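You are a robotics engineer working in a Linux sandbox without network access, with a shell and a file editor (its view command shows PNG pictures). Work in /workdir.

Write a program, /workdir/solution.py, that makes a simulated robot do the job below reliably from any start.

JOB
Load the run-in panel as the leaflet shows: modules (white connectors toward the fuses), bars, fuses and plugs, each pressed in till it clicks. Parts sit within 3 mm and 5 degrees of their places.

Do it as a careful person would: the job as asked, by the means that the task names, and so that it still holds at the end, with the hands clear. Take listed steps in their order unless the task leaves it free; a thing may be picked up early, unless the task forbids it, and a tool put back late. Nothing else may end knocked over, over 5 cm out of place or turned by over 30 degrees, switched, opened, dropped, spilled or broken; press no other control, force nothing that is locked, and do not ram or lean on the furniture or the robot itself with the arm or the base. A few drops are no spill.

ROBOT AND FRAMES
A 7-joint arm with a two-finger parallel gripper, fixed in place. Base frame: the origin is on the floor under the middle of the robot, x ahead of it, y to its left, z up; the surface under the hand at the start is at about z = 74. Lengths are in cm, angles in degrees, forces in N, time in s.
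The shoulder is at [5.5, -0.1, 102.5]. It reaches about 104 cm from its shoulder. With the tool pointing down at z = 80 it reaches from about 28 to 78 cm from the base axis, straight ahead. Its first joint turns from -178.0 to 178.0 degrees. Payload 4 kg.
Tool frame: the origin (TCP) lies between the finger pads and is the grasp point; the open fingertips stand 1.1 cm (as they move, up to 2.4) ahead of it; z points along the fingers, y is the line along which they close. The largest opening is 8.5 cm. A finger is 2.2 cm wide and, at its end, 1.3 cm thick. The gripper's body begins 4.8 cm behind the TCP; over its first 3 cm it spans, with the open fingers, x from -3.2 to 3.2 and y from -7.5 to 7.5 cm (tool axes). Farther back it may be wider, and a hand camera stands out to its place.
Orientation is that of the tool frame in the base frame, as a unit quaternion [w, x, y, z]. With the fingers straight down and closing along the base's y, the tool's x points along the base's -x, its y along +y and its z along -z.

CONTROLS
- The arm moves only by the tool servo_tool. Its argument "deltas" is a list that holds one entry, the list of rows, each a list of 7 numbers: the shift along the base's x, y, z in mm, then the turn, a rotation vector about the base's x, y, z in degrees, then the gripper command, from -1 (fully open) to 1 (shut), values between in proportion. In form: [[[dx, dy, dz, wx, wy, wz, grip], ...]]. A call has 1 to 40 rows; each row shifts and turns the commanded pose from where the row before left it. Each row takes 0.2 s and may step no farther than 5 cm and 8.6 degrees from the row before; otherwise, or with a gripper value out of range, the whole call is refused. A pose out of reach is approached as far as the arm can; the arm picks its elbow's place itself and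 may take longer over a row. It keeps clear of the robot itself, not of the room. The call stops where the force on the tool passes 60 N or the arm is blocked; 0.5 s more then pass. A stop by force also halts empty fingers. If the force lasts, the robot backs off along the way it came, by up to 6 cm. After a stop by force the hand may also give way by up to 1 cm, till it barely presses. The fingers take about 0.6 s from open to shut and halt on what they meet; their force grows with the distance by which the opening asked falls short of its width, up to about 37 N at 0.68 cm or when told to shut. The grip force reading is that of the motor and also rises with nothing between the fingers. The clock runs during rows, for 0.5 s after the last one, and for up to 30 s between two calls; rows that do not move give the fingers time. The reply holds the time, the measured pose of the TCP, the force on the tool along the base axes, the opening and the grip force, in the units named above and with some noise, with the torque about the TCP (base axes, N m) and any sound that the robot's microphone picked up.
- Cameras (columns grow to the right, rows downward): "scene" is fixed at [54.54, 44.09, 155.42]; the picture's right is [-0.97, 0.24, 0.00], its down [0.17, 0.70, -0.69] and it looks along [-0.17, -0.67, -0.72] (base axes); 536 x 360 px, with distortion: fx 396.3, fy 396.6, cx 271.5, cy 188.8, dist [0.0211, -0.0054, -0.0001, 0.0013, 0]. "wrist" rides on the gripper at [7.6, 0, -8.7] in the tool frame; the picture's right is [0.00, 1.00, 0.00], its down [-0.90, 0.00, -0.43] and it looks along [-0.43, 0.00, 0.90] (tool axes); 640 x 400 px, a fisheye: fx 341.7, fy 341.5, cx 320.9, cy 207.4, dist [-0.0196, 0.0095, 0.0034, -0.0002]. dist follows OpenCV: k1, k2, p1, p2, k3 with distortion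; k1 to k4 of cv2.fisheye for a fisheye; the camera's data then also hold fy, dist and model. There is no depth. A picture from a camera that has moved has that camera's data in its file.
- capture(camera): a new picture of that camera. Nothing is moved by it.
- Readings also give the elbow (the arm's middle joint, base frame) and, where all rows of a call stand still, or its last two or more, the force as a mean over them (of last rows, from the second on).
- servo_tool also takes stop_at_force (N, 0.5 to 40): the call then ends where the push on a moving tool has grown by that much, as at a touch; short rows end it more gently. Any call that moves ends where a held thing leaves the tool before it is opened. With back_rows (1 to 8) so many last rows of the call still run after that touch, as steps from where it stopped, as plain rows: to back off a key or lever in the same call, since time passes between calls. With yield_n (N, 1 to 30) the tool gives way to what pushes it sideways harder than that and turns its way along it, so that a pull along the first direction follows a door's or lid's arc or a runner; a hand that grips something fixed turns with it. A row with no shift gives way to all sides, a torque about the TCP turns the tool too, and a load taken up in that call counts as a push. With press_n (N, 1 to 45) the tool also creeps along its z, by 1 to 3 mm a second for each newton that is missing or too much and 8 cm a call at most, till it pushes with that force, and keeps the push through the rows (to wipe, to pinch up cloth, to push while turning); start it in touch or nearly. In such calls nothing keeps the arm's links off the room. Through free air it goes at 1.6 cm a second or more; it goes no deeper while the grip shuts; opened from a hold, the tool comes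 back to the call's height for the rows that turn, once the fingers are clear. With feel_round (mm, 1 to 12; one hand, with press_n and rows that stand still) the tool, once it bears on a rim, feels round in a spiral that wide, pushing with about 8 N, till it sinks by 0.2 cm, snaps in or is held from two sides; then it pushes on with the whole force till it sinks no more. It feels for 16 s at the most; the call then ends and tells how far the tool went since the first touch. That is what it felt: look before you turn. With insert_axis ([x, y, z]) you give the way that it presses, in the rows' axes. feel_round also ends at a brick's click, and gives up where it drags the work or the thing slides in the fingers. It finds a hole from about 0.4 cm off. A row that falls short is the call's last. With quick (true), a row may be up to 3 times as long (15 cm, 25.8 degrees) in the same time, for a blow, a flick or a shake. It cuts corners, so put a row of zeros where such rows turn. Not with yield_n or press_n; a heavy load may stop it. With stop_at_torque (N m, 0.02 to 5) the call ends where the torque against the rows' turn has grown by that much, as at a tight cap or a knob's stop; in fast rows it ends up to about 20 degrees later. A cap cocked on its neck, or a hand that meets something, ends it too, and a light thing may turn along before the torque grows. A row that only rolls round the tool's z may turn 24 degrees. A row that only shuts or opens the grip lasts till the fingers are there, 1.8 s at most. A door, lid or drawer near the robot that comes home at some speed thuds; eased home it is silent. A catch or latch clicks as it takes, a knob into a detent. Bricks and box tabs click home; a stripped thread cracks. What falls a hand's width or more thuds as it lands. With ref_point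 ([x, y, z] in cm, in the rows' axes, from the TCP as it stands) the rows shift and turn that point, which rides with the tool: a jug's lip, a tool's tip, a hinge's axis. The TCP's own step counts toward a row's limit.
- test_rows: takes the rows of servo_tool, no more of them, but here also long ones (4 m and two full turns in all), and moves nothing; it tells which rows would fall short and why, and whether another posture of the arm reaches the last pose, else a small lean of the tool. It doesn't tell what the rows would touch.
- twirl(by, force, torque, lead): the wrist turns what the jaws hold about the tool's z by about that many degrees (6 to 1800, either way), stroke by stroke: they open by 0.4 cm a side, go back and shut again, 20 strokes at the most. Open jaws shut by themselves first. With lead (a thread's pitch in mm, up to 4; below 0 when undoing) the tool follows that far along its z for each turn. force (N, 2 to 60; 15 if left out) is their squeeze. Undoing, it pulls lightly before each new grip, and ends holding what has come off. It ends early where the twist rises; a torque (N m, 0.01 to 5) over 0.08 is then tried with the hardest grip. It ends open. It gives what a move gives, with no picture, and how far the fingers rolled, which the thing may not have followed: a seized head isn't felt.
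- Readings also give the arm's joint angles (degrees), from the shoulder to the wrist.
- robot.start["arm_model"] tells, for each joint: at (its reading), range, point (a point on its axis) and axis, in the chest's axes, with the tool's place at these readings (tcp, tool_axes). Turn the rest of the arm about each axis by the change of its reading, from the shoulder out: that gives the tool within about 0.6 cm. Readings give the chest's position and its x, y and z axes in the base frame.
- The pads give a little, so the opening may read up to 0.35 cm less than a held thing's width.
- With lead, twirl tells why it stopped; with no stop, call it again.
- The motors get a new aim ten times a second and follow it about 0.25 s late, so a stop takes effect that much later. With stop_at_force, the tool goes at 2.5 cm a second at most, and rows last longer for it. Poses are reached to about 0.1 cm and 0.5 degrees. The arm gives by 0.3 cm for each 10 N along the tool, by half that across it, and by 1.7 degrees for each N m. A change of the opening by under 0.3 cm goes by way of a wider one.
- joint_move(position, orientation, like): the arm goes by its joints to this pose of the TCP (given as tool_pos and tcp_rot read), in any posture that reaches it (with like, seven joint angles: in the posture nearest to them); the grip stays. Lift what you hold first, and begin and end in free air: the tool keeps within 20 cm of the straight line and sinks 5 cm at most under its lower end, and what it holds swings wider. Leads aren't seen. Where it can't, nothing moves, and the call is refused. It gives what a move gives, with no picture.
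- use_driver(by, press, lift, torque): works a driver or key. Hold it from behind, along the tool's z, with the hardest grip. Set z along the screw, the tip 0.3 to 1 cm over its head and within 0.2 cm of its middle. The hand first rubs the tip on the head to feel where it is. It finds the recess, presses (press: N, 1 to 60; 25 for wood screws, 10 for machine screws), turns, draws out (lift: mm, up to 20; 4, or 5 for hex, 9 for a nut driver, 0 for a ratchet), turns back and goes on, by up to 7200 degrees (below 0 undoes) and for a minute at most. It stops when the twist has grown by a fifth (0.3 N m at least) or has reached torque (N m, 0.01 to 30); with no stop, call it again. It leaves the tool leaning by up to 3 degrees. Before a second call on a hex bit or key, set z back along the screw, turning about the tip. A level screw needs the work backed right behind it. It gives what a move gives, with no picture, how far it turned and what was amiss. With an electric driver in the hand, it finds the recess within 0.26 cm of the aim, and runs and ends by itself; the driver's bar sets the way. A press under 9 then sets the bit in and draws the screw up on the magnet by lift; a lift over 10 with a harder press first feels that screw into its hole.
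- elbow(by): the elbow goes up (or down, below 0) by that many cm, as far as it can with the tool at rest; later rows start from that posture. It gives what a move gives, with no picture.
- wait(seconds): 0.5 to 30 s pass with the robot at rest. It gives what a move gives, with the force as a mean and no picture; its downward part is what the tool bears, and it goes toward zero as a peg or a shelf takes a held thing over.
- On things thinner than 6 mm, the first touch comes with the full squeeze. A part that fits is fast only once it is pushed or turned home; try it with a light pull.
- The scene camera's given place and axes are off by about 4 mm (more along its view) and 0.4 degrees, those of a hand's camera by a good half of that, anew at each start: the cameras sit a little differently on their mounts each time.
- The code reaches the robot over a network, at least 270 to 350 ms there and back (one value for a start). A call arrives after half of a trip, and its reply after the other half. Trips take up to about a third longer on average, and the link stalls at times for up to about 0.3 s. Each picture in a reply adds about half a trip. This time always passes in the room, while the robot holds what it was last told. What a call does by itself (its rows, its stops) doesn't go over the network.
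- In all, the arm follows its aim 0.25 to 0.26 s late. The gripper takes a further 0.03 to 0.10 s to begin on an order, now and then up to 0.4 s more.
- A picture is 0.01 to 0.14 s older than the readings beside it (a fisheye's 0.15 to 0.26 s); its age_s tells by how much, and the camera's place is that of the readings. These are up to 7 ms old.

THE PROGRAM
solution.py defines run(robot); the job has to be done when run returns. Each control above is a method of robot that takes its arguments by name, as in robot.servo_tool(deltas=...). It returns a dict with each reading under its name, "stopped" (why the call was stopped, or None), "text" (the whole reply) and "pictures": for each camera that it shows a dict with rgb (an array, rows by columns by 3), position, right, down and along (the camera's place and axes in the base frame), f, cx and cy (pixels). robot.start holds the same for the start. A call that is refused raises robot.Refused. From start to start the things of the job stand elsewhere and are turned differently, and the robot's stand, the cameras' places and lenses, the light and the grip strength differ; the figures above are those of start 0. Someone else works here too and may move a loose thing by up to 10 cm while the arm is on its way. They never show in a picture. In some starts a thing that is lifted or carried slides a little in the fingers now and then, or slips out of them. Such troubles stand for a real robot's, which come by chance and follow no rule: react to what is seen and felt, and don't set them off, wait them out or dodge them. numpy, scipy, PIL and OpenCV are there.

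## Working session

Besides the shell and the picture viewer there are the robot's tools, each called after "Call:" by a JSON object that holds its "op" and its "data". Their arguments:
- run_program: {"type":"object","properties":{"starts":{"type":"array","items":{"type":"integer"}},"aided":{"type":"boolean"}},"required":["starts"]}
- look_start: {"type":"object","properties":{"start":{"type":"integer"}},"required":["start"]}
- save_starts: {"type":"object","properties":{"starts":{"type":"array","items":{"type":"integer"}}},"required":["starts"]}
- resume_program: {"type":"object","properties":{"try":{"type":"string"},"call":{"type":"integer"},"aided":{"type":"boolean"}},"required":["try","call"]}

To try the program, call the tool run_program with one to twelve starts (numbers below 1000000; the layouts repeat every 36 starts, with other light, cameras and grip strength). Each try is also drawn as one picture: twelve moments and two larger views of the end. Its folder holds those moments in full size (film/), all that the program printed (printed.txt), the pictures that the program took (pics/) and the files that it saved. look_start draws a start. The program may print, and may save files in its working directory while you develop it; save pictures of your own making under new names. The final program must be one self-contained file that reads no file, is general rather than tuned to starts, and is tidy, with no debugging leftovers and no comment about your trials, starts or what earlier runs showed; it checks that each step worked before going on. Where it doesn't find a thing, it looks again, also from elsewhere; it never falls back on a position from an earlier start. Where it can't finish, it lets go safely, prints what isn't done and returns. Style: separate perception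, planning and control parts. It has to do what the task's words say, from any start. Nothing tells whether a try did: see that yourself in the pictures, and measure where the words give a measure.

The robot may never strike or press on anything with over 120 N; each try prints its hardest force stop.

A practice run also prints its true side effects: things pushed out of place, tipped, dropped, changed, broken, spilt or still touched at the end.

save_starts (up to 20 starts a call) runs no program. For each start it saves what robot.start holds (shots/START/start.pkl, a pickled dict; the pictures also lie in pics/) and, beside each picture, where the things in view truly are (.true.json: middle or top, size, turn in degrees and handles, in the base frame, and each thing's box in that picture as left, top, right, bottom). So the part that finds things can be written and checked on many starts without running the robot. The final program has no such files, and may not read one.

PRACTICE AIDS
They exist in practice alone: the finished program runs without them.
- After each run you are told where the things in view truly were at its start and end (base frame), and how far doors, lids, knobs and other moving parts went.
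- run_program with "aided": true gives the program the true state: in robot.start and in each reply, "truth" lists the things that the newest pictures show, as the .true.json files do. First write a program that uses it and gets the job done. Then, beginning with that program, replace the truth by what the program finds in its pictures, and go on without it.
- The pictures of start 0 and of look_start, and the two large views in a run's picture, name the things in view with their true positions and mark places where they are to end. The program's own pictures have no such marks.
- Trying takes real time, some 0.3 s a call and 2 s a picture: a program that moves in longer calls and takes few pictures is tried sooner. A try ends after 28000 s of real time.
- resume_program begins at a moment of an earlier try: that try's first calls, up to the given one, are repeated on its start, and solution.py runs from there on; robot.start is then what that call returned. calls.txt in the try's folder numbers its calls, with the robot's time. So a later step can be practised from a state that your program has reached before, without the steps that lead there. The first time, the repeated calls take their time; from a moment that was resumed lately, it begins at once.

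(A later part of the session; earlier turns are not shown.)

View /workdir/v/ends.png

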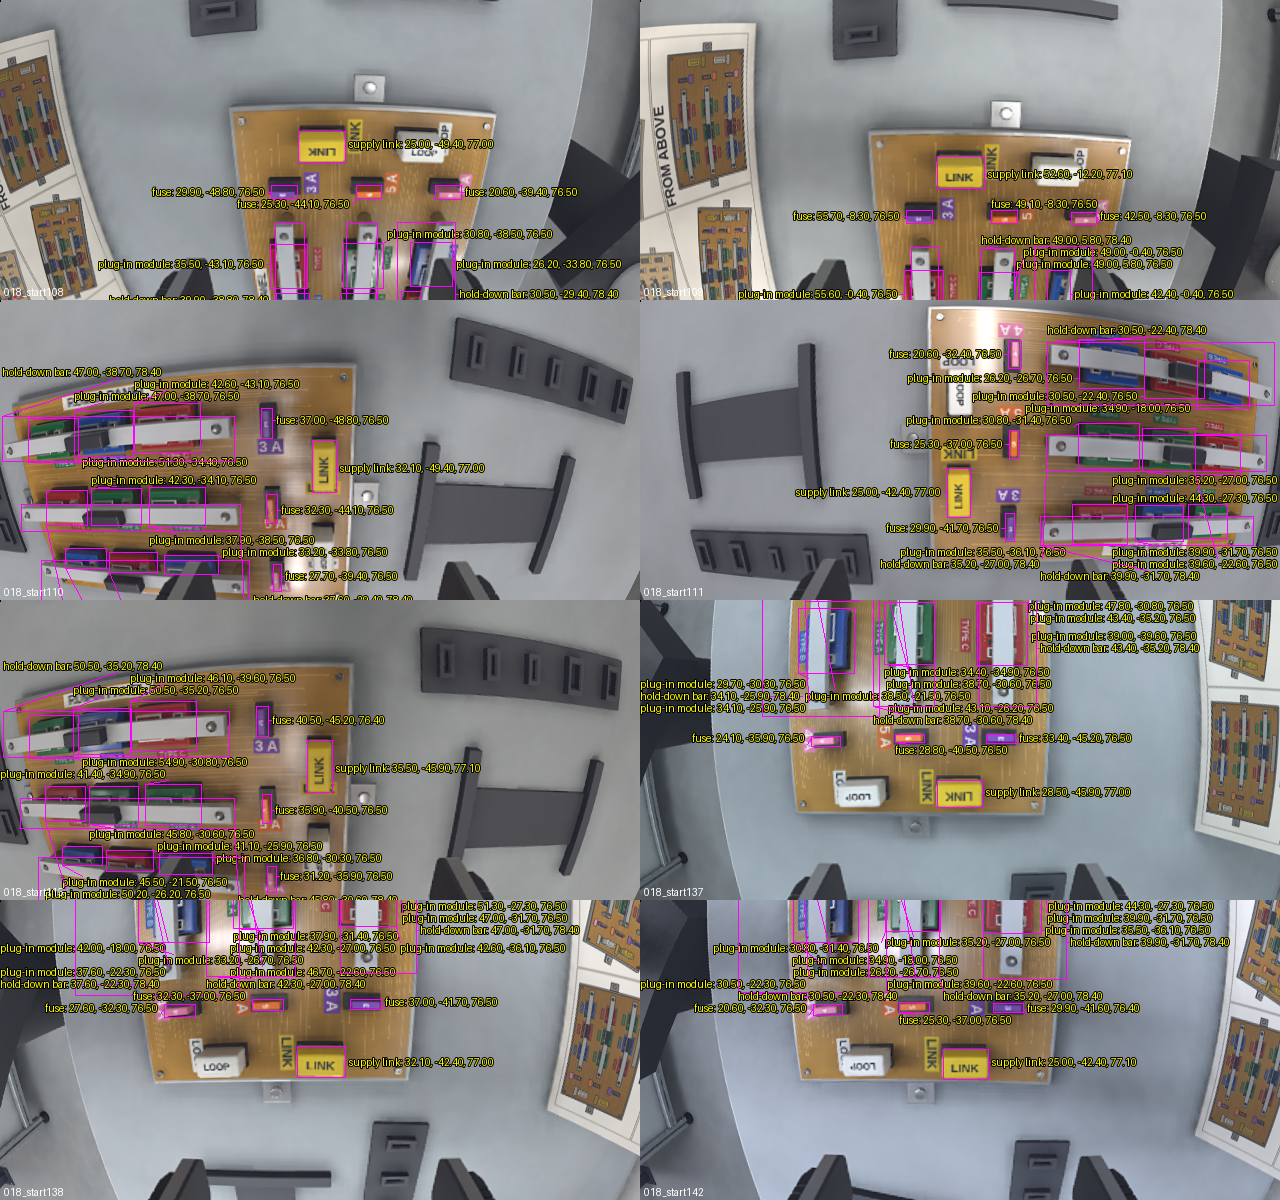

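```bash
cd /workdir && python3 -c "
from PIL import Image
im=Image.new('RGB',(1200,600))
for i,s in enumerate((110,115)):
    im.paste(Image.open(f'runs/018_start{s}/film.png').convert('RGB').crop((880,730,1060,910)).resize((600,600),Image.LANCZOS),(600*i,0))
im.save('v/zoom.png')"; cat src/30_view.py src/40_fit.py src/50_fixtures.py
```

```text
# =============================================================================
# Perception: pictures
# =============================================================================

# Per paint: hue, how far the hue may stray, and the least saturation.
HUES = {"red": (357, 15, 0.35), "green": (148, 35, 0.3), "blue": (218, 22, 0.35),
        "pink": (337, 16, 0.17), "orange": (19, 10, 0.42), "purple": (274, 24, 0.27),
        "yellow": (51, 10, 0.42), "tan": (36, 11, 0.33)}
# Per paint without a hue: how much brighter than the bench it is, at the least and for certain.
COLOURLESS = {"white": (1.05, 1.3), "metal": (0.98, 1.2)}


def ramp(values, low, high):
    return np.clip((values - low) / (high - low), 0, 1)


class Tints:
    """Tells how well an array of colours goes with each paint, from 0 to 1."""

    def __init__(self, colours):
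        hsv = cv2.cvtColor(np.float32(colours).reshape(1, -1, 3), cv2.COLOR_RGB2HSV) if colours.size else colours
        self.hue, self.saturation, self.value = np.moveaxis(hsv.reshape(colours.shape), -1, 0)

    def __call__(self, paint):
        hue, saturation, value = self.hue, self.saturation, self.value
        if paint in HUES:
            middle, width, least = HUES[paint]
            # Glare makes a colour brighter and paler.
            least = least * (1 - 0.55 * ramp(value, 0.9, 1.3))
            return (ramp(np.abs((hue - middle + 180) % 360 - 180), 1.4 * width, 0.8 * width)
                    * ramp(saturation, 0.6 * least, 1.2 * least) * ramp(value * saturation, 0.05, 0.12))
        neutral = ramp(saturation, 0.42, 0.22)
        if paint == "dark":
            return ramp(value, 0.72, 0.52) * ramp(value * saturation, 0.22, 0.12)
        if paint == "white":
            return neutral * ramp(value, 0.55, 0.75)
        if paint == "pale":
            return ramp(saturation, 0.6, 0.3) * ramp(value, 0.4, 0.65)
        if paint == "metal":
            return neutral * ramp(value, 0.3, 0.5)
        if paint in ("hollow", "hole", "print"):
            return ramp(value, 1.1, 0.75)
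        return np.ones_like(value)


def lookup(image, pixels, interpolation=cv2.INTER_LINEAR):
    """The image's values at an array of (column, row) places; zero outside it."""
    count = pixels.size // 2
    width = max(1, min(count, 4096))
    rows = -(-max(count, 1) // width)
    places = np.zeros((rows * width, 2), np.float32)
    places[:count] = pixels.reshape(-1, 2)
    values = cv2.remap(image, places.reshape(rows, width, 2), None, interpolation)
    return values.reshape((-1,) + image.shape[2:])[:count].reshape(pixels.shape[:-1] + image.shape[2:])


def cast(boxes, origin, rays):
    """Per ray: the distance to the first box that it meets, that box and the axis of the face."""
    slope = 1 / np.where(np.abs(rays) < 1e-9, 1e-9, rays).T[:, :, None]
    a, b = ((boxes[:, side] - origin).T[:, None] * slope for side in (0, 1))
    enter = np.minimum(a, b)
    near = enter.max(0)
    near[(near > np.maximum(a, b).min(0)) | (near < 0)] = np.inf
    first = np.arange(len(rays)), near.argmin(1)
    return near[first], np.where(np.isfinite(near[first]), first[1], -1), enter[:, first[0], first[1]].argmax(0)


class Lens:
    """Maps between a camera's own frame and its pixels."""

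    def __init__(self, picture):
        self.focal = np.array([picture["f"], picture.get("fy", picture["f"])])
        self.middle = np.array([picture["cx"], picture["cy"]])
        self.dist = np.array(picture.get("dist", np.zeros(5)), float)
        self.fisheye = picture.get("model") == "fisheye"
        self.size = np.array(picture["rgb"].shape[1::-1])

    def project(self, points):
        x, y, depth = points[..., 0], points[..., 1], points[..., 2]
        if self.fisheye:
            k1, k2, k3, k4 = self.dist
            radius = np.sqrt(x * x + y * y) + 1e-9
            angle = np.minimum(np.arctan2(radius, depth), 1.5)
            square = angle * angle
            factor = angle / radius * (1 + square * (k1 + square * (k2 + square * (k3 + square * k4))))
            x, y = x * factor, y * factor
        else:
            k1, k2, p1, p2, k3 = self.dist
            x, y = (np.clip(side / np.maximum(depth, 1e-3), -1.5, 1.5) for side in (x, y))
            square = x * x + y * y
            factor = 1 + square * (k1 + square * (k2 + square * k3)) + 2 * (p2 * x + p1 * y)
            x, y = x * factor + p2 * square, y * factor + p1 * square
        return np.stack([x * self.focal[0] + self.middle[0], y * self.focal[1] + self.middle[1]], -1)

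    def rays(self, pixels):
        matrix = np.array([[self.focal[0], 0, self.middle[0]], [0, self.focal[1], self.middle[1]], Z])
        undistort = cv2.fisheye.undistortPoints if self.fisheye else cv2.undistortPoints
        plane = undistort(np.array(pixels, float).reshape(-1, 1, 2), matrix, self.dist)[:, 0]
        return unit(np.c_[plane, np.ones(len(plane))]).reshape(np.shape(pixels)[:-1] + (3,))


def camera_pose(picture):
    axes = np.array([picture[name] for name in ("right", "down", "along")], float).T
    return pose_of(Rotation.from_matrix(axes).as_matrix(), picture["position"])


class View:
    """One picture and the place of its camera.

    A view of the hand's camera also has the tool's pose and the fingers' gap.
    `mount` is the correction that calibration has found for the camera's given place.
    """

    def __init__(self, picture, tool=None, gap=FULL_GAP, mount=None):
        self.given, self.lens, self.tool, self.gap = camera_pose(picture), Lens(picture), tool, gap
        self.rgb = np.ascontiguousarray(picture["rgb"][..., :3])
        self.grey = self._bench_colour()
        self.backdrop = self._bench_light()
        self.remount(np.eye(4) if mount is None else mount)

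    def remount(self, mount):
        self.pose = self.given @ mount
        self.eye = self.pose[:3, 3]
        self.room = self._unmasked()

    def _bench_colour(self):
        pixels = self.rgb[::4, ::4].reshape(-1, 3).astype(np.float32) + 1
        light = pixels.mean(1)
        grey = (np.ptp(pixels, axis=1) < 0.25 * light) & (light > 0.55 * np.percentile(light, 85))
        if grey.mean() < 0.03:
            return np.full(3, np.percentile(light, 75), np.float32)
        return np.median(pixels[grey] / light[grey, None], 0) * np.median(light[grey])

    def _bench_light(self):
        """How bright the bare bench is across the picture, at an eighth of its size."""
        tints = Tints(cv2.resize(self.rgb, None, fx=1 / 8, fy=1 / 8, interpolation=cv2.INTER_AREA) / self.grey)
        light = 1.0
        for slack in (0.3, 0.18, 0.12):
            bare = np.float32((tints.saturation < 0.12) & (np.abs(tints.value / light - 1) < slack)) + 1e-3
            weighted = bare * np.maximum(tints.value, 0.75)
            light = cv2.GaussianBlur(weighted, (0, 0), 4) / cv2.GaussianBlur(bare, (0, 0), 4)
        return light

    def _unmasked(self):
        """One where the picture shows the room, zero on the fingers and at its border."""
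        mask = np.zeros(self.rgb.shape[:2], np.uint8)
        mask[3:-3, 3:-3] = 1
        for cloud in finger_outlines(self.gap) if self.tool is not None else []:
            outline = cv2.convexHull(np.round(self.project(carry(self.tool, cloud))).astype(np.int32))
            cv2.fillConvexPoly(mask, outline, 0)
            cv2.polylines(mask, [outline], True, 0, 3)
        return mask

    def project(self, points):
        return self.lens.project((points - self.eye) @ self.pose[:3, :3])

    def slopes(self, points):
        """The pixels of points, and how they change with each of a point's coordinates."""
        pixels = self.project(points[..., None, :] + np.vstack([np.zeros(3), 0.01 * np.eye(3)]))
        return pixels[..., 0, :], (pixels[..., 1:, :] - pixels[..., :1, :]) / 0.01

    def rays(self, pixels):
        return self.lens.rays(pixels) @ self.pose[:3, :3].T

    def on_plane(self, pixels, height):
        rays = self.rays(pixels)
        return self.eye + rays * (height - self.eye[2]) / np.minimum(rays[..., 2:], -1e-3)

    def scale_at(self, point):
        """Pixels per cm there."""
        return self.lens.focal[0] / length(point - self.eye)

    def shows(self, pixels):
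        return lookup(self.room, pixels, cv2.INTER_NEAREST) > 0

    def colours(self, pixels, interpolation=cv2.INTER_LINEAR):
        """White-balanced colours, with the bench at a brightness of about one."""
        return lookup(self.rgb, pixels, interpolation) / self.grey

    def evidence(self, paint, pixels):
        """From -1 to 1, whether these pixels show a paint; white and metal count where they outshine the bench."""
        tints = Tints(self.colours(pixels))
        if paint not in COLOURLESS:
            return 2 * tints(paint) - 1
        shine = tints.value / np.maximum(lookup(self.backdrop, (pixels + 0.5) / 8 - 0.5), 0.75)
        return 2 * ramp(shine, *COLOURLESS[paint]) * ramp(tints.saturation, 0.35, 0.2) - 1


# =============================================================================
# Perception: fitting the edges of a shape to pictures
# =============================================================================

# Paints that stand out from whatever lies behind them.
DISTINCT = set(HUES) | {"dark"}


class Edges:
    """The edges that a shape shows to one view at a pose, and the paints on both their sides."""

    def __init__(self, shape, pose, view, hidden=None):
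        self.view = view
        eye = carry(inverse(pose), view.eye)
        points, tangents = shape.edge_points, shape.edge_tangents
        rays = unit(points - eye)
        keep = (view.shows(view.project(carry(pose, points))) & (np.abs(dot(rays, tangents)) < 0.95)
                & (cast(shape.boxes, eye, rays)[0] > length(points - eye) - 0.02))
        if hidden is not None:
            keep[keep] = ~hidden(view, carry(pose, points[keep]))
        points, tangents, rays = points[keep], tangents[keep], rays[keep]
        across = unit(np.cross(tangents, rays)) * 0.6 / view.lens.focal[0]
        (_, box_a, face_a), (_, box_b, face_b) = (cast(shape.boxes, eye, rays + side * across) for side in (-1, 1))
        names = np.array(shape.paints + [""])
        real = (names[box_a] != names[box_b]) | (face_a != face_b) & (box_a >= 0)
        self.points, self.tangents = points[real], tangents[real]
        self.sides = names[box_a][real], names[box_b][real]
        # An edge between two faces of one paint may be too faint to see.
        self.worth = np.where(self.sides[0] == self.sides[1], 0.35, 1.0)

    def measure(self, pose, reach):
        """Looks across each edge, `reach` pixels each way, for the step that suits it best.

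        Sets `offsets` (pixels from each edge to its step), `merit` (how much the step is to be
        trusted) and `gains` (pixels that the edge moves that way per cm along each base axis).
        """
        view, self.places = self.view, carry(pose, self.points)
        pixels, slopes = view.slopes(self.places)
        along = unit(np.einsum("ni,nij->nj", self.tangents @ pose[:3, :3].T, slopes))
        normals = along[:, ::-1] * [1, -1]
        self.gains = dot(slopes, normals[:, None])
        offsets = np.arange(-np.ceil(reach) - 2, np.ceil(reach) + 2.01, 0.5)
        line = pixels[:, None] + offsets[:, None] * normals[:, None]
        interpolation = cv2.INTER_CUBIC if reach <= 2 else cv2.INTER_LINEAR
        profile = sum(view.colours(line + side * along[:, None], interpolation) for side in (-0.7, 0.7)) / 2
        slope = length(profile[:, 4:] - profile[:, :-4]) / 2
        before, step, after = slope[:, :-2], slope[:, 1:-1], slope[:, 2:]
        place = offsets[3:-3] + 0.25 * np.clip((before - after) / (before - 2 * step + after - 1e-9), -1, 1)
        peaks = np.nonzero((step >= before) & (step > after))
        suits = self._suits(profile[:, :-6][peaks], peaks[0], 0) * self._suits(profile[:, 6:][peaks], peaks[0], 1)
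        merit = np.zeros(step.shape)
        merit[peaks] = (step[peaks] / (step[peaks] + 0.04) * np.exp(-2 * (place[peaks] / reach) ** 2)
                        * suits * view.shows(line[:, 3:-3][peaks]))
        best = np.arange(len(pixels)), merit.argmax(1)
        self.offsets, self.merit = place[best], merit[best]
        return self

    def _suits(self, colours, rows, side):
        """How well the colours on one side of these edges go with what should be there."""
        own, other, tints = self.sides[side], self.sides[1 - side], Tints(colours)
        suits = np.ones(len(rows))
        for name in set(own) - {""}:
            suits = np.where((own == name)[rows], 0.1 + 0.9 * tints(name), suits)
        for name in set(other) & DISTINCT:
            suits = np.where(((other == name) & (own == ""))[rows], 1 - 0.8 * tints(name), suits)
        return suits

    def response(self, frame):
        """Pixels that each edge moves per cm along, and per degree about, the axes of a frame."""
        levers = np.cross(self.places - frame[:3, 3], self.gains)
        return np.hstack([self.gains @ frame[:3, :3], np.radians(levers @ frame[:3, :3])])


def nudged(pose, step):
    """The pose after a small shift and turn (six numbers) in its own frame."""
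    return pose @ pose_of(turn(step[3:]), step[:3])


def solve(edges, responses, reaches, step, spreads):
    """Robust least squares: carries a step on to put the edges where they were found, within about `spreads`."""
    scales = np.concatenate([np.full(len(e.points), reach / 2) for e, reach in zip(edges, reaches)])
    slopes, offsets = np.vstack(responses) / scales[:, None], np.concatenate([e.offsets for e in edges]) / scales
    merit, change = np.concatenate([e.merit * e.worth for e in edges]), np.zeros(len(step))
    for _ in range(6):
        weight = merit / (1 + 4 * (offsets - slopes @ change) ** 2)
        normal = slopes.T @ (slopes * weight[:, None]) + np.diag(np.power(spreads, -2.0))
        change = np.linalg.solve(normal, slopes.T @ (weight * offsets) - step / np.square(spreads))
    return step + change


def support(shape, pose, views, hidden=None):
    """The share of the shape's edges that the views bear out at this pose."""
    edges = [Edges(shape, pose, view, hidden).measure(pose, 2.0) for view in views]
    return sum(e.merit @ e.worth for e in edges) / (sum(e.worth.sum() for e in edges) + 5)


def fit(shape, pose, views, spreads, reach=0.6, hidden=None, axes=None):
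    """The pose near the given one at which the shape's edges lie on those in the views.

    `spreads` tells how far it may be off along and about each of the `axes` (its own, if none are
    given), `reach` how many cm an edge may be off at first.
    """
    frame = pose_of(pose[:3, :3] if axes is None else axes, carry(pose, shape.centre))
    relative, step = inverse(frame) @ pose, np.zeros(6)
    for shares in ((1, 0.7, 0.45), (0.25, 0.12, 0)) if reach > 0.25 else ((1, 0.5, 0),):
        edges = [Edges(shape, pose, view, hidden) for view in views]
        for share in shares:
            reaches = [max(2.0, share * reach * view.scale_at(frame[:3, 3])) for view in views]
            responses = [e.measure(pose, r).response(nudged(frame, step)) for e, r in zip(edges, reaches)]
            step = solve(edges, responses, reaches, step, spreads)
            pose = nudged(frame, step) @ relative
    return pose


def calibrate(panel, views):
    """The level panel's pose and the hand camera's mount, from views of the panel from different sides."""
    spreads = (2, 2, 1, 0.003, 0.003, 3, 0.4, 0.4, 0.4, 0.5, 0.5, 0.5)
    step = np.zeros(12)
    for reach in (12, 9, 6, 4, 3, 2, 2):
        pose = nudged(panel, step[:6])
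        for view in views:
            view.remount(nudged(np.eye(4), step[6:]))
        edges = [Edges(PANEL, pose, view).measure(pose, reach) for view in views]
        responses = [np.hstack([e.response(pose), -e.response(e.view.pose)]) for e in edges]
        step = solve(edges, responses, [reach] * len(views), step, spreads)
    for view in views:
        view.remount(nudged(np.eye(4), step[6:]))
    return nudged(panel, step[:6]), nudged(np.eye(4), step[6:])


# =============================================================================
# Perception: the panel, its labels, the racks and the leaflet
# =============================================================================

class Plan:
    """A grid of cells laid on a level plane: pictures as they would be from straight above."""

    def __init__(self, frame, xs, ys, cell):
        self.frame, self.cell = frame, cell
        flat = lattice(np.arange(*xs, cell), np.arange(*ys, cell))
        self.points = carry(frame, np.c_[flat, np.zeros(len(flat))]).reshape(len(np.arange(*xs, cell)), -1, 3)

    def mean(self, views, paint, hidden=None):
        """The views' evidence for a paint in each cell, near views counting for more; NaN where none shows it."""
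        total, weights = np.zeros((2,) + self.points.shape[:2], np.float32)
        for view in views:
            distance = length(self.points - view.eye)
            cells = np.nonzero(distance < 2.2 * (view.eye[2] - self.points[..., 2]))
            pixels = view.project(self.points[cells])
            weight = view.shows(pixels) * (30 / distance[cells]) ** 4
            if hidden is not None:
                weight *= ~hidden(view, self.points[cells])
            total[cells] += weight * view.evidence(paint, pixels)
            weights[cells] += weight
        return total / np.where(weights > 0, weights, np.nan)

    def peaks(self, scores, apart, least):
        """The cells with the highest scores, in order, each some way from those before it."""
        scores = np.nan_to_num(scores, nan=-1)
        while scores.max() > least:
            cell = np.unravel_index(scores.argmax(), scores.shape)
            yield cell
            scores[length((self.points - self.points[cell])[..., :2]) < apart] = -1

    def matches(self, values, pattern, radius, yaws, least):
        """Poses at which `pattern`, a function of a thing's own points, fits the values; the best first."""
        steps = np.arange(-int(radius / self.cell), int(radius / self.cell) + 1) * self.cell
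        offsets = lattice(steps, steps, [0])
        values = np.nan_to_num(values)
        best, best_yaw = np.full(values.shape, -1.0), np.zeros(values.shape)
        for yaw in yaws:
            kernel = pattern(offsets @ turn(Z * yaw)).reshape(len(steps), -1).astype(np.float32)
            score = cv2.filter2D(values, -1, kernel / np.abs(kernel).sum(), borderType=cv2.BORDER_CONSTANT)
            best_yaw[score > best] = yaw
            best = np.maximum(best, score)
        for cell in self.peaks(best, 2.5, least):
            yield pose_of(self.frame[:3, :3] @ turn(Z * best_yaw[cell]), self.points[cell])


def sharpest(views, point, count):
    """The few views that show a point best."""
    ring = point + 1.5 * compass(60)
    merits = np.array([view.shows(view.project(ring)).mean() ** 2 * view.scale_at(point) for view in views])
    return [views[i] for i in np.argsort(-merits)[:count] if merits[i] > 0.3 * merits.max()]


def covers(boxes, points, margin=0.0):
    """Whether points lie over any of the boxes."""
    flat = points[..., None, :2]
    return ((flat > boxes[:, 0, :2] - margin) & (flat < boxes[:, 1, :2] + margin)).all(-1).any(-1)


def find_panel(views, plan, yaws):
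    """The panel's rough pose by its tan board, or None."""
    board, sockets = PANEL.boxes[:1], PANEL.boxes[np.array(PANEL.paints) == "dark"]

    def pattern(points):
        return 2.0 * (covers(board, points) & ~covers(sockets, points)) - covers(board, points, 2.5)

    return next(plan.matches(plan.mean(views, "tan"), pattern, 27, yaws, 0.35), None)


def find_racks(bench, views):
    """The dark racks that stand on the bench, as (shape, pose)."""
    plan = Plan(shifted(bench, 0.7 * Z), BENCH_X, (BENCH_Y[0], 35), 0.4)
    dark = plan.mean(views, "dark")
    dark[covers(PANEL.solids, carry(inverse(bench), plan.points))] = -1
    racks = []
    for shape in RACKS:
        def pattern(points):
            return 2.0 * covers(shape.boxes, points) - covers(shape.boxes, points, 1.2)

        for pose in itertools.islice(plan.matches(dark, pattern, shape.radius + 2, np.arange(-88, 90, 4), 0.15), 4):
            near = sharpest(views, pose[:3, 3], 3)
            pose = fit(shape, shifted(pose, -0.7 * Z), near, (1, 1, 0.001, 0.001, 0.001, 3), 1.0)
            if support(shape, pose, near) > 0.33:
                dark[covers(shape.boxes, carry(inverse(pose), plan.points), 0.4)] = -1
                racks.append((shape, pose))
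                break
    return racks


def find_leaflet(bench, views):
    """The pose at which the outline of the sheet parts bright paper from what lies behind it."""
    half, height = LEAFLET.high[:2]
    across, up = spread(2 - half, half - 2, 2.5), spread(2, height - 2, 2)
    rim = np.vstack([lattice(across, [0, height], [0]), lattice([-half, half], up, [0])])
    inward = -np.sign(rim - LEAFLET.centre) * (np.abs(rim - LEAFLET.centre) > [half - 1, height / 2 - 1, 1])
    best = np.array([[3.0, 28.0, 0.0]])
    for reach, step, band in (((14, 10, 14), (1, 1, 2), 0.8), ((1, 0.75, 1.5), (0.33, 0.25, 0.5), 0.45)):
        trials = (best[:, None] + lattice(*(spread(-r, r, s) for r, s in zip(reach, step)))).reshape(-1, 3)
        poses = bench @ pose_of(turn(Z * trials[:, 2:]) @ turn(X * LEAFLET_LEAN), trials * [1, 1, 0] + 0.4 * Z)
        score = 0
        for view in views:
            inside, outside = (view.project(carry(poses, rim + side * band * inward)) for side in (1, -1))
            contrast = (view.colours(inside) - view.colours(outside))[..., 0]
            score = score + (np.clip(contrast, -0.2, 0.2) * view.shows(inside) * view.shows(outside)).sum(1)
        best = trials[np.argsort(-score)[:12]]
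    return poses[score.argmax()]


@dataclass(eq=False)
class Seat:
    """Where a part of some kind and colour is to end, and the box of its label in the panel's frame."""

    kind: Kind
    colour: str
    pose: np.ndarray
    label: np.ndarray = None


def read_labels(panel, views):
    """The seats of all parts, each colour read off the label by its socket."""
    seats = [Seat(BAR, "metal", panel @ pose_of(None, (0, y, POST_SHOULDER))) for y in ROWS]
    for kind in (MODULE, FUSE, PLUG):
        colours = [colour for step_kind, step in STEPS if step_kind is kind for colour in step]
        sockets = [socket[1:] for socket in SOCKETS if socket[0] is kind]
        likeness = np.zeros((len(sockets), len(colours)))
        for row, (_, (x, y, half_x, half_y)) in enumerate(sockets):
            patch = Plan(panel, (x - 0.9 * half_x, x + 0.9 * half_x), (y - 0.6 * half_y, y + 0.7 * half_y), 0.1)
            for column, colour in enumerate(colours):
                likeness[row, column] = np.nan_to_num(patch.mean(views, colour), nan=-1).mean()
        for row, column in zip(*linear_sum_assignment(likeness, maximize=True)):
            (x, y, _, _, top), label = sockets[row]
            pose = panel @ pose_of(None, (x, y, top))
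            seats.append(Seat(kind, colours[column], pose, corners([decal("", *label, 0)[1:]])))
    return seats
```

View /workdir/v/zoom.png

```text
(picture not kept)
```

```bash
cd /workdir && cat src/80_arm.py src/85_scout.py
```

```text
# =============================================================================
# Control: the arm
# =============================================================================

class Arm:
    """Sends moves to the robot and keeps its latest readings, and the pose that it was last told to take."""

    STIFFNESS = 2.6  # N per mm

    def __init__(self, robot):
        self.robot, self.grip = robot, -1.0
        # How many more latches were heard to take than to let go, and whether one took lately.
        self.latches, self.clicked = 0, False
        self._note(robot.start)
        self.aim = self.pose
        self.camera = inverse(self.pose) @ camera_pose(robot.start["pictures"]["wrist"])

    def _listen(self, reply):
        for sound in re.findall(r"snap|click|pop", " ".join(re.findall(r"heard:.*", reply["text"]))):
            self.clicked |= sound != "pop"
            self.latches += -1 if sound == "pop" else 1

    def _note(self, reply):
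        w, x, y, z = reply["tcp_rot"]
        self.pose = pose_of(Rotation.from_quat([x, y, z, w]).as_matrix(), reply["tool_pos"])
        self.joints, self.force = np.array(reply["joint angles"]), np.array(reply["contact_force"])
        self.gap, self.stopped = reply["finger_gap"], reply["stopped"]
        self._listen(reply)

    def _servo(self, shift=(0, 0, 0), rotvec=(0, 0, 0), count=1, **options):
        """Shifts and turns the aim in so many equal rows; tells whether nothing stopped it."""
        start, shift, rotvec = self.aim, np.array(shift, float), np.array(rotvec, float)
        row = [*(10 * shift / count).tolist(), *(rotvec / count).tolist(), self.grip]
        for done in range(0, count, 40):
            self._note(self.robot.servo_tool(deltas=[[row] * min(40, count - done)], **options))
            if self.stopped:
                break
        share = np.clip((self.pose - start)[:3, 3] @ shift / (shift @ shift + 1e-9), 0, 1) if self.stopped else 1
        self.aim = pose_of(turn(share * rotvec) @ start[:3, :3], start[:3, 3] + share * shift)
        # A tool that nothing pushes on is where it was told to be.
        if "press_n" in options or gap_between(self.aim, self.pose)[0] > (0.2 if length(self.force) < 2.5 else 0.5):
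            self.aim = self.pose
        return not self.stopped

    def jump(self, pose, joints):
        """Goes to a pose by the joints; tells whether it got there."""
        x, y, z, w = Rotation.from_matrix(pose[:3, :3]).as_quat().tolist()
        try:
            reply = self.robot.joint_move(position=pose[:3, 3].tolist(), orientation=[w, x, y, z], like=joints.tolist())
        except self.robot.Refused:
            self.stopped = None
            return False
        self._note(reply)
        self.aim = self.pose if self.stopped else pose
        return not self.stopped

    def shift(self, shift, rotvec=(0, 0, 0), step=2.5, **options):
        """Moves in a straight line, by `step` cm a row; tells whether nothing stopped it."""
        count = int(max(np.linalg.norm(shift) / step, np.linalg.norm(rotvec) / 5)) + 1
        return self._servo(shift, rotvec, count, **options)

    def glide(self, pose, **options):
        return self.shift((pose - self.aim)[:3, 3], rotvec_of(pose[:3, :3] @ self.aim[:3, :3].T), **options)

    def settle(self, pose):
        """Glides to a pose through what should be free air; tells whether it got there."""
        for _ in range(2):
            if not self.glide(pose, step=0.5, stop_at_force=6) or gap_between(pose, self.pose)[0] < 0.2:
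                break
        return not self.stopped and gap_between(pose, self.pose)[0] < 0.4

    def ease_off(self):
        """Rises until the tool hardly presses any more."""
        for _ in range(4):
            if self.force[2] < 2:
                break
            self._servo(Z * (self.force[2] - 0.7) / self.STIFFNESS / 10)

    def feel_round(self, force, width):
        """Presses down and feels round for a hole, within so many mm."""
        self._servo(count=3, press_n=force, feel_round=width, insert_axis=[0, 0, -1])

    def open_to(self, gap):
        grip = float(np.clip(1 - gap / 4.26, -1, 1))
        if grip != self.grip:
            self.grip = grip
            self._servo()

    def is_empty(self):
        """Whether the fingers, told to shut, have nothing between them."""
        return self.gap < 0.1

    def photo(self, mount):
        reply = self.robot.capture(camera="wrist")
        self._listen(reply)
        picture = reply["pictures"]["wrist"]
        return View(picture, camera_pose(picture) @ inverse(self.camera), self.gap, mount)


# =============================================================================
# Control: looking around
# =============================================================================

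class Trouble(Exception):
    """A step didn't work."""


class Scout:
    """Moves the hand through free air and gathers what its camera shows."""

    def __init__(self, robot):
        self.arm, self.kinematics = Arm(robot), Kinematics(robot.start)
        pictures = robot.start["pictures"]
        self.first = [View(pictures["wrist"], self.arm.pose), View(pictures["scene"])]
        self.router = Router(self.kinematics, self.arm.camera)
        self.mount = np.eye(4)
        self.terrain = Terrain(pose_of(None, Z * BENCH_HEIGHT)).walled([(-FAR, FAR, -FAR, FAR, 22)])

    def _go(self, stop):
        """Goes to a stop, in shorter legs where the robot refuses a long one; tells whether it got there."""
        for longest in (self.router.LEG, 35, 15):
            if all(self.arm.jump(*leg) for leg in self.router.legs((self.arm.pose, self.arm.joints), stop, longest)):
                return True
            if self.arm.stopped:
                break
        return False

    def travel(self, goal, joints, load=NO_LOAD):
        """Brings the hand to a pose, with about these joint angles; tells whether it got there."""
        for tried in range(2):
            routes = self.router.routes(self.terrain, (self.arm.pose, self.arm.joints), (goal, joints), load)
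            route = next(itertools.islice(routes, 2 * tried, None), None)
            if route and all(self._go(stop) for stop in route):
                return True
            if not route or self.arm.stopped:
                break
        return False

    def photo(self):
        return self.arm.photo(self.mount)

    def look(self, target, distance, along=-Z, right=None):
        """A list with a view of the target, or an empty one where the hand can't get there."""
        viewpoints = self.router.viewpoints(self.terrain, self.arm.joints, target, distance, along, right)
        for pose, posture in viewpoints[:16:4]:
            if self.travel(pose, posture):
                return [self.photo()]
        return []

    def find_panel(self):
        """The panel's rough pose, from the first pictures or else from a look around."""
        plan = Plan(pose_of(None, Z * (BENCH_HEIGHT + BOARD_HEIGHT)), (-30, 100), (-100, 100), 0.8)
        views = self.first
        for bearing in (0, -45, 45, -90, 90, None):
            panel = find_panel(views, plan, np.arange(0, 360, 5))
            if panel is not None:
                return panel
            if bearing is not None:
                views = views + self.look(turn(Z * bearing) @ (45 * X) + Z * BENCH_HEIGHT, 48)
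        raise Trouble("the panel wasn't found")

    def measure_panel(self, panel):
        """The panel's exact pose and the views that gave it; calibrates the hand's camera on the way."""
        views = []
        # The camera must lean to all its own sides, or an error of its place would pass for one of the panel's.
        for side, right in ((X, X), (X, Y), (X, -X), (-X, -X), (-X, -Y), (-X, X)):
            along, right = panel[:3, :3] @ unit(0.9 * side - Z), panel[:3, :3] @ right
            views += self.look(carry(panel, PANEL.centre - 3 * side), 22, along, right)
        panel = find_panel(views, Plan(panel, (-28, 28), (-28, 28), 0.25), np.r_[-8:9, 176:185:4])
        if panel is None or len(views) < 3:
            raise Trouble("the panel wasn't seen well enough")
        panel, self.mount = calibrate(panel, views)
        return panel, views

    def survey(self, panel, spots):
        """Views of these spots of the bench."""
        return [view for x, y in spots for view in self.look(carry(panel, [x, y, -BOARD_HEIGHT]), 33)]

    def look_twice(self, target, distance):
        """Views of the target from two sides."""
        outward = unit((target - self.kinematics.shoulder) * [1, 1, 0])
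        return [view for side in (-1, 1)
                for view in self.look(target, distance, unit(0.4 * side * np.cross(Z, outward) + 0.15 * outward - Z))]
```

```bash
cd /workdir && cat src/90_job.py
```

```text
# =============================================================================
# Control: handling one part
# =============================================================================

class Handler:
    """Takes a part, brings it to its goal and lets go of it, checking each step."""

    def __init__(self, scout, world, planner):
        self.scout, self.arm, self.world, self.planner = scout, scout.arm, world, planner
        self.held = None

    def reaches(self, tool):
        """Brings the hand, and what it holds, to a place above this pose; tells whether it got there."""
        self.scout.terrain = self.world.terrain()
        load = carry(inverse(self.held.grasp), self.held.part.shape.outline) if self.held else NO_LOAD
        joints, strain = self.scout.kinematics.solve(above(tool)[None], tool[None])
        return np.isfinite(strain[0]) and self.scout.travel(above(tool), joints[0], load)

    def hover(self, tool):
        arrived = self.reaches(tool)
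        if self.held:
            self.check_hold(self.held)
        if not arrived:
            self.planner.failed.append(tool)
            raise Trouble("the hand couldn't get there")

    def take(self, move):
        """Goes down from above the part, grips it and lifts it."""
        arm, part = self.arm, move.part
        tool = part.pose @ move.grasp
        # A thin part needs all of its height, so the pads feel for the ground where they come close to it.
        pads = Shape(finger_boxes(move.width)[:2], 9).surface(0.3)
        deeper = 0.2 if part.kind is FUSE and self.world.terrain([part]).room(tool[None], pads, 0)[0] < 0.15 else 0
        arm.open_to(move.width + 2 * move.spare)
        if arm.settle(above(tool, 1.5 + min(part.shape.radius, 1.5))):
            arm.glide(above(tool, 0.5), step=0.5, stop_at_force=5)
        if not arm.stopped:
            arm.glide(above(tool, -deeper), step=0.08, stop_at_force=2.5)
        if arm.stopped and gap_between(tool, arm.pose)[0] > 0.3:
            self.planner.failed.append(tool)
            raise Trouble("the fingers met something on their way down")
        arm.ease_off()
        arm.open_to(move.width - 0.2)
        arm.open_to(0)
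        if not self.holds(move):
            self.planner.failed.append(tool)
            raise Trouble("the fingers didn't close on it as they should")
        # The pads have drawn it to their middle and squared it up.
        slip = (arm.pose[:3, 3] - tool[:3, 3]) @ tool[:3, :3] * [1, 0, 1]
        move.grasp = move.grasp @ pose_of(None, slip)
        part.forget()
        self.held = move
        arm.glide(above(arm.pose), step=1.0)
        self.check_hold(move)

    def holds(self, move):
        return -0.5 < self.arm.gap - move.width < 0.2

    def check_hold(self, move):
        if not self.holds(move):
            raise Trouble("it slipped out of the fingers")

    def line_up(self, move):
        """Lowers the part to just above its goal, and finds out on the way how the fingers hold it by now."""
        part, arm = move.part, self.arm
        clearance = part.kind.entry if move.seat else 0
        free = arm.settle(shifted(move.goal @ move.grasp, Z * (clearance + 1.2)))
        self.check_hold(move)
        view = self.scout.photo()
        pose, share = in_hand(part, view.tool @ inverse(move.grasp), view)
        if share < 0.18 or not free:
            raise Trouble("it isn't held as it should be")
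        move.grasp = inverse(pose) @ view.tool
        if move.seat and not self.planner.has_room(move, move.goal):
            raise Trouble("it has slid too far in the fingers")
        arm.settle(shifted(move.goal @ move.grasp, Z * (clearance + 0.4)))

    def insert(self, move):
        """Presses the part that the fingers hold into its seat."""
        arm = self.arm

        def offset():
            return (arm.pose @ inverse(move.grasp) - move.goal)[:3, 3]

        def height():
            return offset()[2]

        arm.clicked = False
        for attempt in range(3):
            if attempt:
                arm.shift(Z * (move.part.kind.entry + 1.0 - height()))
                self.line_up(move)
            arm.shift(-Z * (height() + 0.35), step=0.1, stop_at_force=6)
            if not arm.clicked and height() < 0.3:
                arm.shift(-Z * 1.0, step=0.1, stop_at_force=18)
            if not arm.clicked and height() > 0.1:
                arm.feel_round(15, 4)
            self.check_hold(move)
            if arm.clicked or height() < 0.15 and length(offset()) < 0.45:
                return
        raise Trouble("it doesn't go in")

    def set_down(self, move):
        self.arm.glide(shifted(move.goal @ move.grasp, -Z * (DROP + 0.3)), step=0.1, stop_at_force=2.5)

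    def let_go(self, move):
        """Opens the fingers a little and draws them clear."""
        arm = self.arm
        arm.ease_off()
        move.part.pose, self.held = arm.pose @ inverse(move.grasp), None
        arm.open_to(move.width + 2 * (SNUG if move.seat else ROOMY))
        arm.shift(Z * 1.5, step=0.4)
        arm.shift(Z * (HOVER - 1.5))
        arm.open_to(FULL_GAP)

    def put_down(self, move):
        """Gets rid of a part that can't go on as it is held: on a free spot, or else on what is below it."""
        arm = self.arm
        arm.shift(Z * 3)
        move.seat = None
        for goal in itertools.islice(self.planner.put_away(move), 4):
            if self.reaches(goal @ move.grasp) or arm.is_empty():
                break
        if not arm.is_empty():
            arm.shift(Z * (self.world.bench[2, 3] - arm.pose[2, 3]), step=0.25, stop_at_force=3)
        self.let_go(move)

    def back_off(self, move):
        """Frees the fingers from whatever they have met, and draws them clear."""
        self.held = None
        self.arm.open_to(max(self.arm.gap + 0.6, move.width + 2 * move.spare))
        self.arm.glide(above(self.arm.pose, 4), step=1.0)
        self.arm.open_to(FULL_GAP)

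    def free_hand(self, move):
        """Ends a move that has gone wrong, with the hand empty and clear."""
        if self.held and not self.arm.is_empty():
            self.put_down(move)
        else:
            self.back_off(move)

    def press(self, part):
        """Presses on a part in its seat with the shut fingertips, where they have room."""
        arm = self.arm
        tools, costs = self.planner.pressing(part, carry(part.pose, part.kind.press), 0.5)
        tool = tools[costs.argmin()]
        if np.isfinite(costs.min()) and self.reaches(tool):
            arm.open_to(0)
            if arm.settle(above(tool, part.kind.entry + 0.5)):
                arm.glide(above(tool, -1.0), step=0.12, stop_at_force=20)
            arm.glide(above(tool))
            arm.open_to(FULL_GAP)

    def drag(self, drag):
        """Goes down with the fingers shut, onto a part or beside it, and slides it along the bench."""
        arm = self.arm
        arm.open_to(0)
        if not drag.on_top:
            if arm.settle(above(drag.tool, 1.5)) and not arm.glide(drag.tool, step=0.12, stop_at_force=2.5):
                arm.shift(Z * 0.15)
            if gap_between(drag.tool, arm.pose)[0] < 0.45:
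                arm.shift(drag.shift, step=0.2, stop_at_force=8)
                arm.shift(-0.4 * unit(drag.shift))
        elif arm.settle(above(drag.tool, 0.6)):
            # A part that leans on something sinks as it comes free, so the fingers feel for it again and again.
            for _ in range(4):
                if arm.force[2] < 2.5:
                    arm.shift(-Z * 1.2, step=0.08, stop_at_force=2)
                    arm.shift(-Z * (4 - arm.force[2]) / arm.STIFFNESS / 10)
                if not arm.shift(drag.shift / 4, step=0.15, stop_at_force=9):
                    break
        arm.shift(Z * HOVER, step=1.0)
        arm.open_to(FULL_GAP)
        self.planner.dragged.append((drag.part.centre(), drag.shift))


# =============================================================================
# Control: the job
# =============================================================================

class Job:
    """Surveys the bench and works through the leaflet's steps."""

    ATTEMPTS = 20

    def __init__(self, robot):
        self.scout = Scout(robot)
        self.arm, self.world, self.planner, self.handler = self.scout.arm, None, None, None

    def survey(self):
        scout = self.scout
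        panel = scout.find_panel()
        scout.terrain = wary_terrain(bare_terrain(panel, scout.kinematics.shoulder))
        panel, close = scout.measure_panel(panel)
        views = close + scout.survey(panel, SURVEY_SPOTS)
        panel, scout.mount = calibrate(panel, views)
        bench = shifted(panel, -Z * BOARD_HEIGHT)
        self.world = World(panel, read_labels(panel, close), find_leaflet(bench, views + scout.first[1:]),
                           scout.kinematics.shoulder, support(PANEL, panel, close))
        self.world.take_stock(views)
        self.planner = Planner(self.world, scout.kinematics)
        self.handler = Handler(scout, self.world, self.planner)

    def go_warily(self):
        """Keeps the hand high enough for parts whose places aren't known."""
        self.scout.terrain = self.world.terrain().walled([(-FAR, FAR, -FAR, FAR, 4.5)])

    def find(self, part, near=None):
        """Looks for a lost part: round where it last was, all over the bench, and closely at what has its colour."""
        scout, world = self.scout, self.world
        part.forget()
        self.go_warily()
        if near is not None:
            near = np.r_[near[:2], world.bench[2, 3] + 1]
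            world.search(scout.look_twice(near, 25), near, 16)
        views = []
        for spots in (SURVEY_SPOTS, OTHER_SPOTS):
            if part.pose is None:
                views += scout.survey(world.panel, spots)
                world.take_stock(views)
            if part.pose is None:
                self.go_warily()
                views += [view for hint in world.hints(part, views) for view in scout.look_twice(hint, 20)]
                world.search_colour(part.colour, views, world.likely)
        # At last a poor fit will do, and then even one at a place that is in doubt.
        if part.pose is None:
            world.search_colour(part.colour, views, 0.7 * world.likely)
        if part.pose is None:
            part.doubts.clear()
            world.search_colour(part.colour, views, 0.6 * world.likely)

    def inspect(self, part, tool):
        """Brings the hand over a part and tells whether it lies as thought; if not, looks for it."""
        self.handler.hover(tool)
        if self.world.confirm(part, self.scout.photo()):
            return True
        place = part.centre()
        self.find(part, place)
        unmoved = part.pose is not None and length(part.centre() - place) < 0.6
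        part.leeway = 1.5 * part.leeway if unmoved else 1.0
        return False

    def approach(self, parts, seats):
        """The move to make next, with the hand over its part; or None to try anew."""
        move = self.planner.next_move(parts, seats, self.arm.pose)
        if move is None:
            self.loosen(parts, seats)
            return None
        part = move.part
        if not self.inspect(part, part.pose @ move.grasp):
            return None
        move, planned = self.planner.next_move([part], seats, self.arm.pose), part.pose
        if move is None:
            return None
        distance, angle = gap_between(above(planned @ move.grasp), self.arm.pose)
        if distance < 3 and angle < 20:
            return move
        # The closer look has changed the plan, so the hand looks once more from its new place.
        if not self.inspect(part, planned @ move.grasp):
            return None
        distance, angle = gap_between(planned, part.pose)
        return move if distance < 0.25 and angle < 5 else None

    def loosen(self, parts, seats):
        """Slides one of the parts, none of which can be gripped as it lies, into the open."""
        drag = next(filter(None, map(self.planner.drag, parts)), None)
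        if drag is None:
            raise Trouble("there is no way to take it")
        if self.inspect(drag.part, drag.tool) and not self.planner.next_move([drag.part], seats):
            drag = self.planner.drag(drag.part)
            if drag:
                self.handler.hover(drag.tool)
                self.handler.drag(drag)
                self.find(drag.part, drag.part.centre() + drag.shift / 2)

    def carry_out(self, move):
        handler = self.handler
        handler.take(move)
        handler.hover(move.goal @ move.grasp)
        handler.line_up(move)
        if move.seat:
            handler.insert(move)
        else:
            handler.set_down(move)
        handler.let_go(move)
        if move.seat:
            move.part.pose = move.goal
            self.secure(move.part)
            move.part.seat = move.seat

    def sees_seated(self, part):
        """Whether the part is seen in its seat, from where the hand is or else from two sides."""
        if self.world.sits(part, [self.scout.photo()]):
            return True
        self.go_warily()
        return self.world.sits(part, self.scout.look_twice(part.centre(), 20))

    def secure(self, part):
        """Makes sure by eye and ear that a part is home, and that none near it was heard to come loose."""
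        arm, others = self.arm, [other for other in self.world.parts if other.seat]
        if not self.sees_seated(part):
            raise Trouble("it doesn't sit in its place")
        if arm.latches <= len(others) or not arm.clicked:
            self.handler.press(part)
        if not arm.clicked:
            raise Trouble("it didn't click")
        for other in sorted(others, key=lambda other: length(other.centre() - part.centre()))[:4]:
            if arm.latches <= len(others):
                self.handler.press(other)
        arm.latches = len(others) + 1

    def load(self, kind, colour):
        """Gets one more part of this kind and colour into its seat."""
        why, failures = "it couldn't be taken", 0
        for _ in range(self.ATTEMPTS):
            loose = self.world.loose(kind, colour)
            if all(part.pose is None for part in loose):
                self.find(loose[0])
            parts, move = self.world.in_turn(loose), None
            if not parts:
                raise Trouble(f"{loose[0].name}: it wasn't found")
            try:
                move = self.approach(parts, self.world.empty_seats(kind, colour))
                if move:
                    self.carry_out(move)
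                    if move.part.seat:
                        return
            except Trouble as trouble:
                why, failures = str(trouble), failures + 1
                print(f"{loose[0].name}: {why}; trying again")
                if move:
                    self.handler.free_hand(move)
                part, place = (move.part, carry(self.arm.pose, Z * 2)) if move else (parts[0], parts[0].centre())
                # What fails again and again may do so because something else has been moved.
                self.find(part, place if failures % 3 else None)
        raise Trouble(f"{loose[0].name}: {why}")

    def withdraw(self):
        """Lets go of what the hand may still hold, and raises it clear."""
        if self.handler and self.handler.held:
            self.handler.free_hand(self.handler.held)
        self.arm.shift(Z * 8)


def run(robot):
    job = Job(robot)
    try:
        job.survey()
        for kind, colours in STEPS:
            for colour in colours:
                job.load(kind, colour)
    except Exception as trouble:
        print(f"Stopped: {trouble}")
    job.withdraw()
    missing = [part.name for part in job.world.parts if not part.seat] if job.world else ["everything"]
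    print("Not done: " + ", ".join(missing) if missing else "The panel is loaded.")
```

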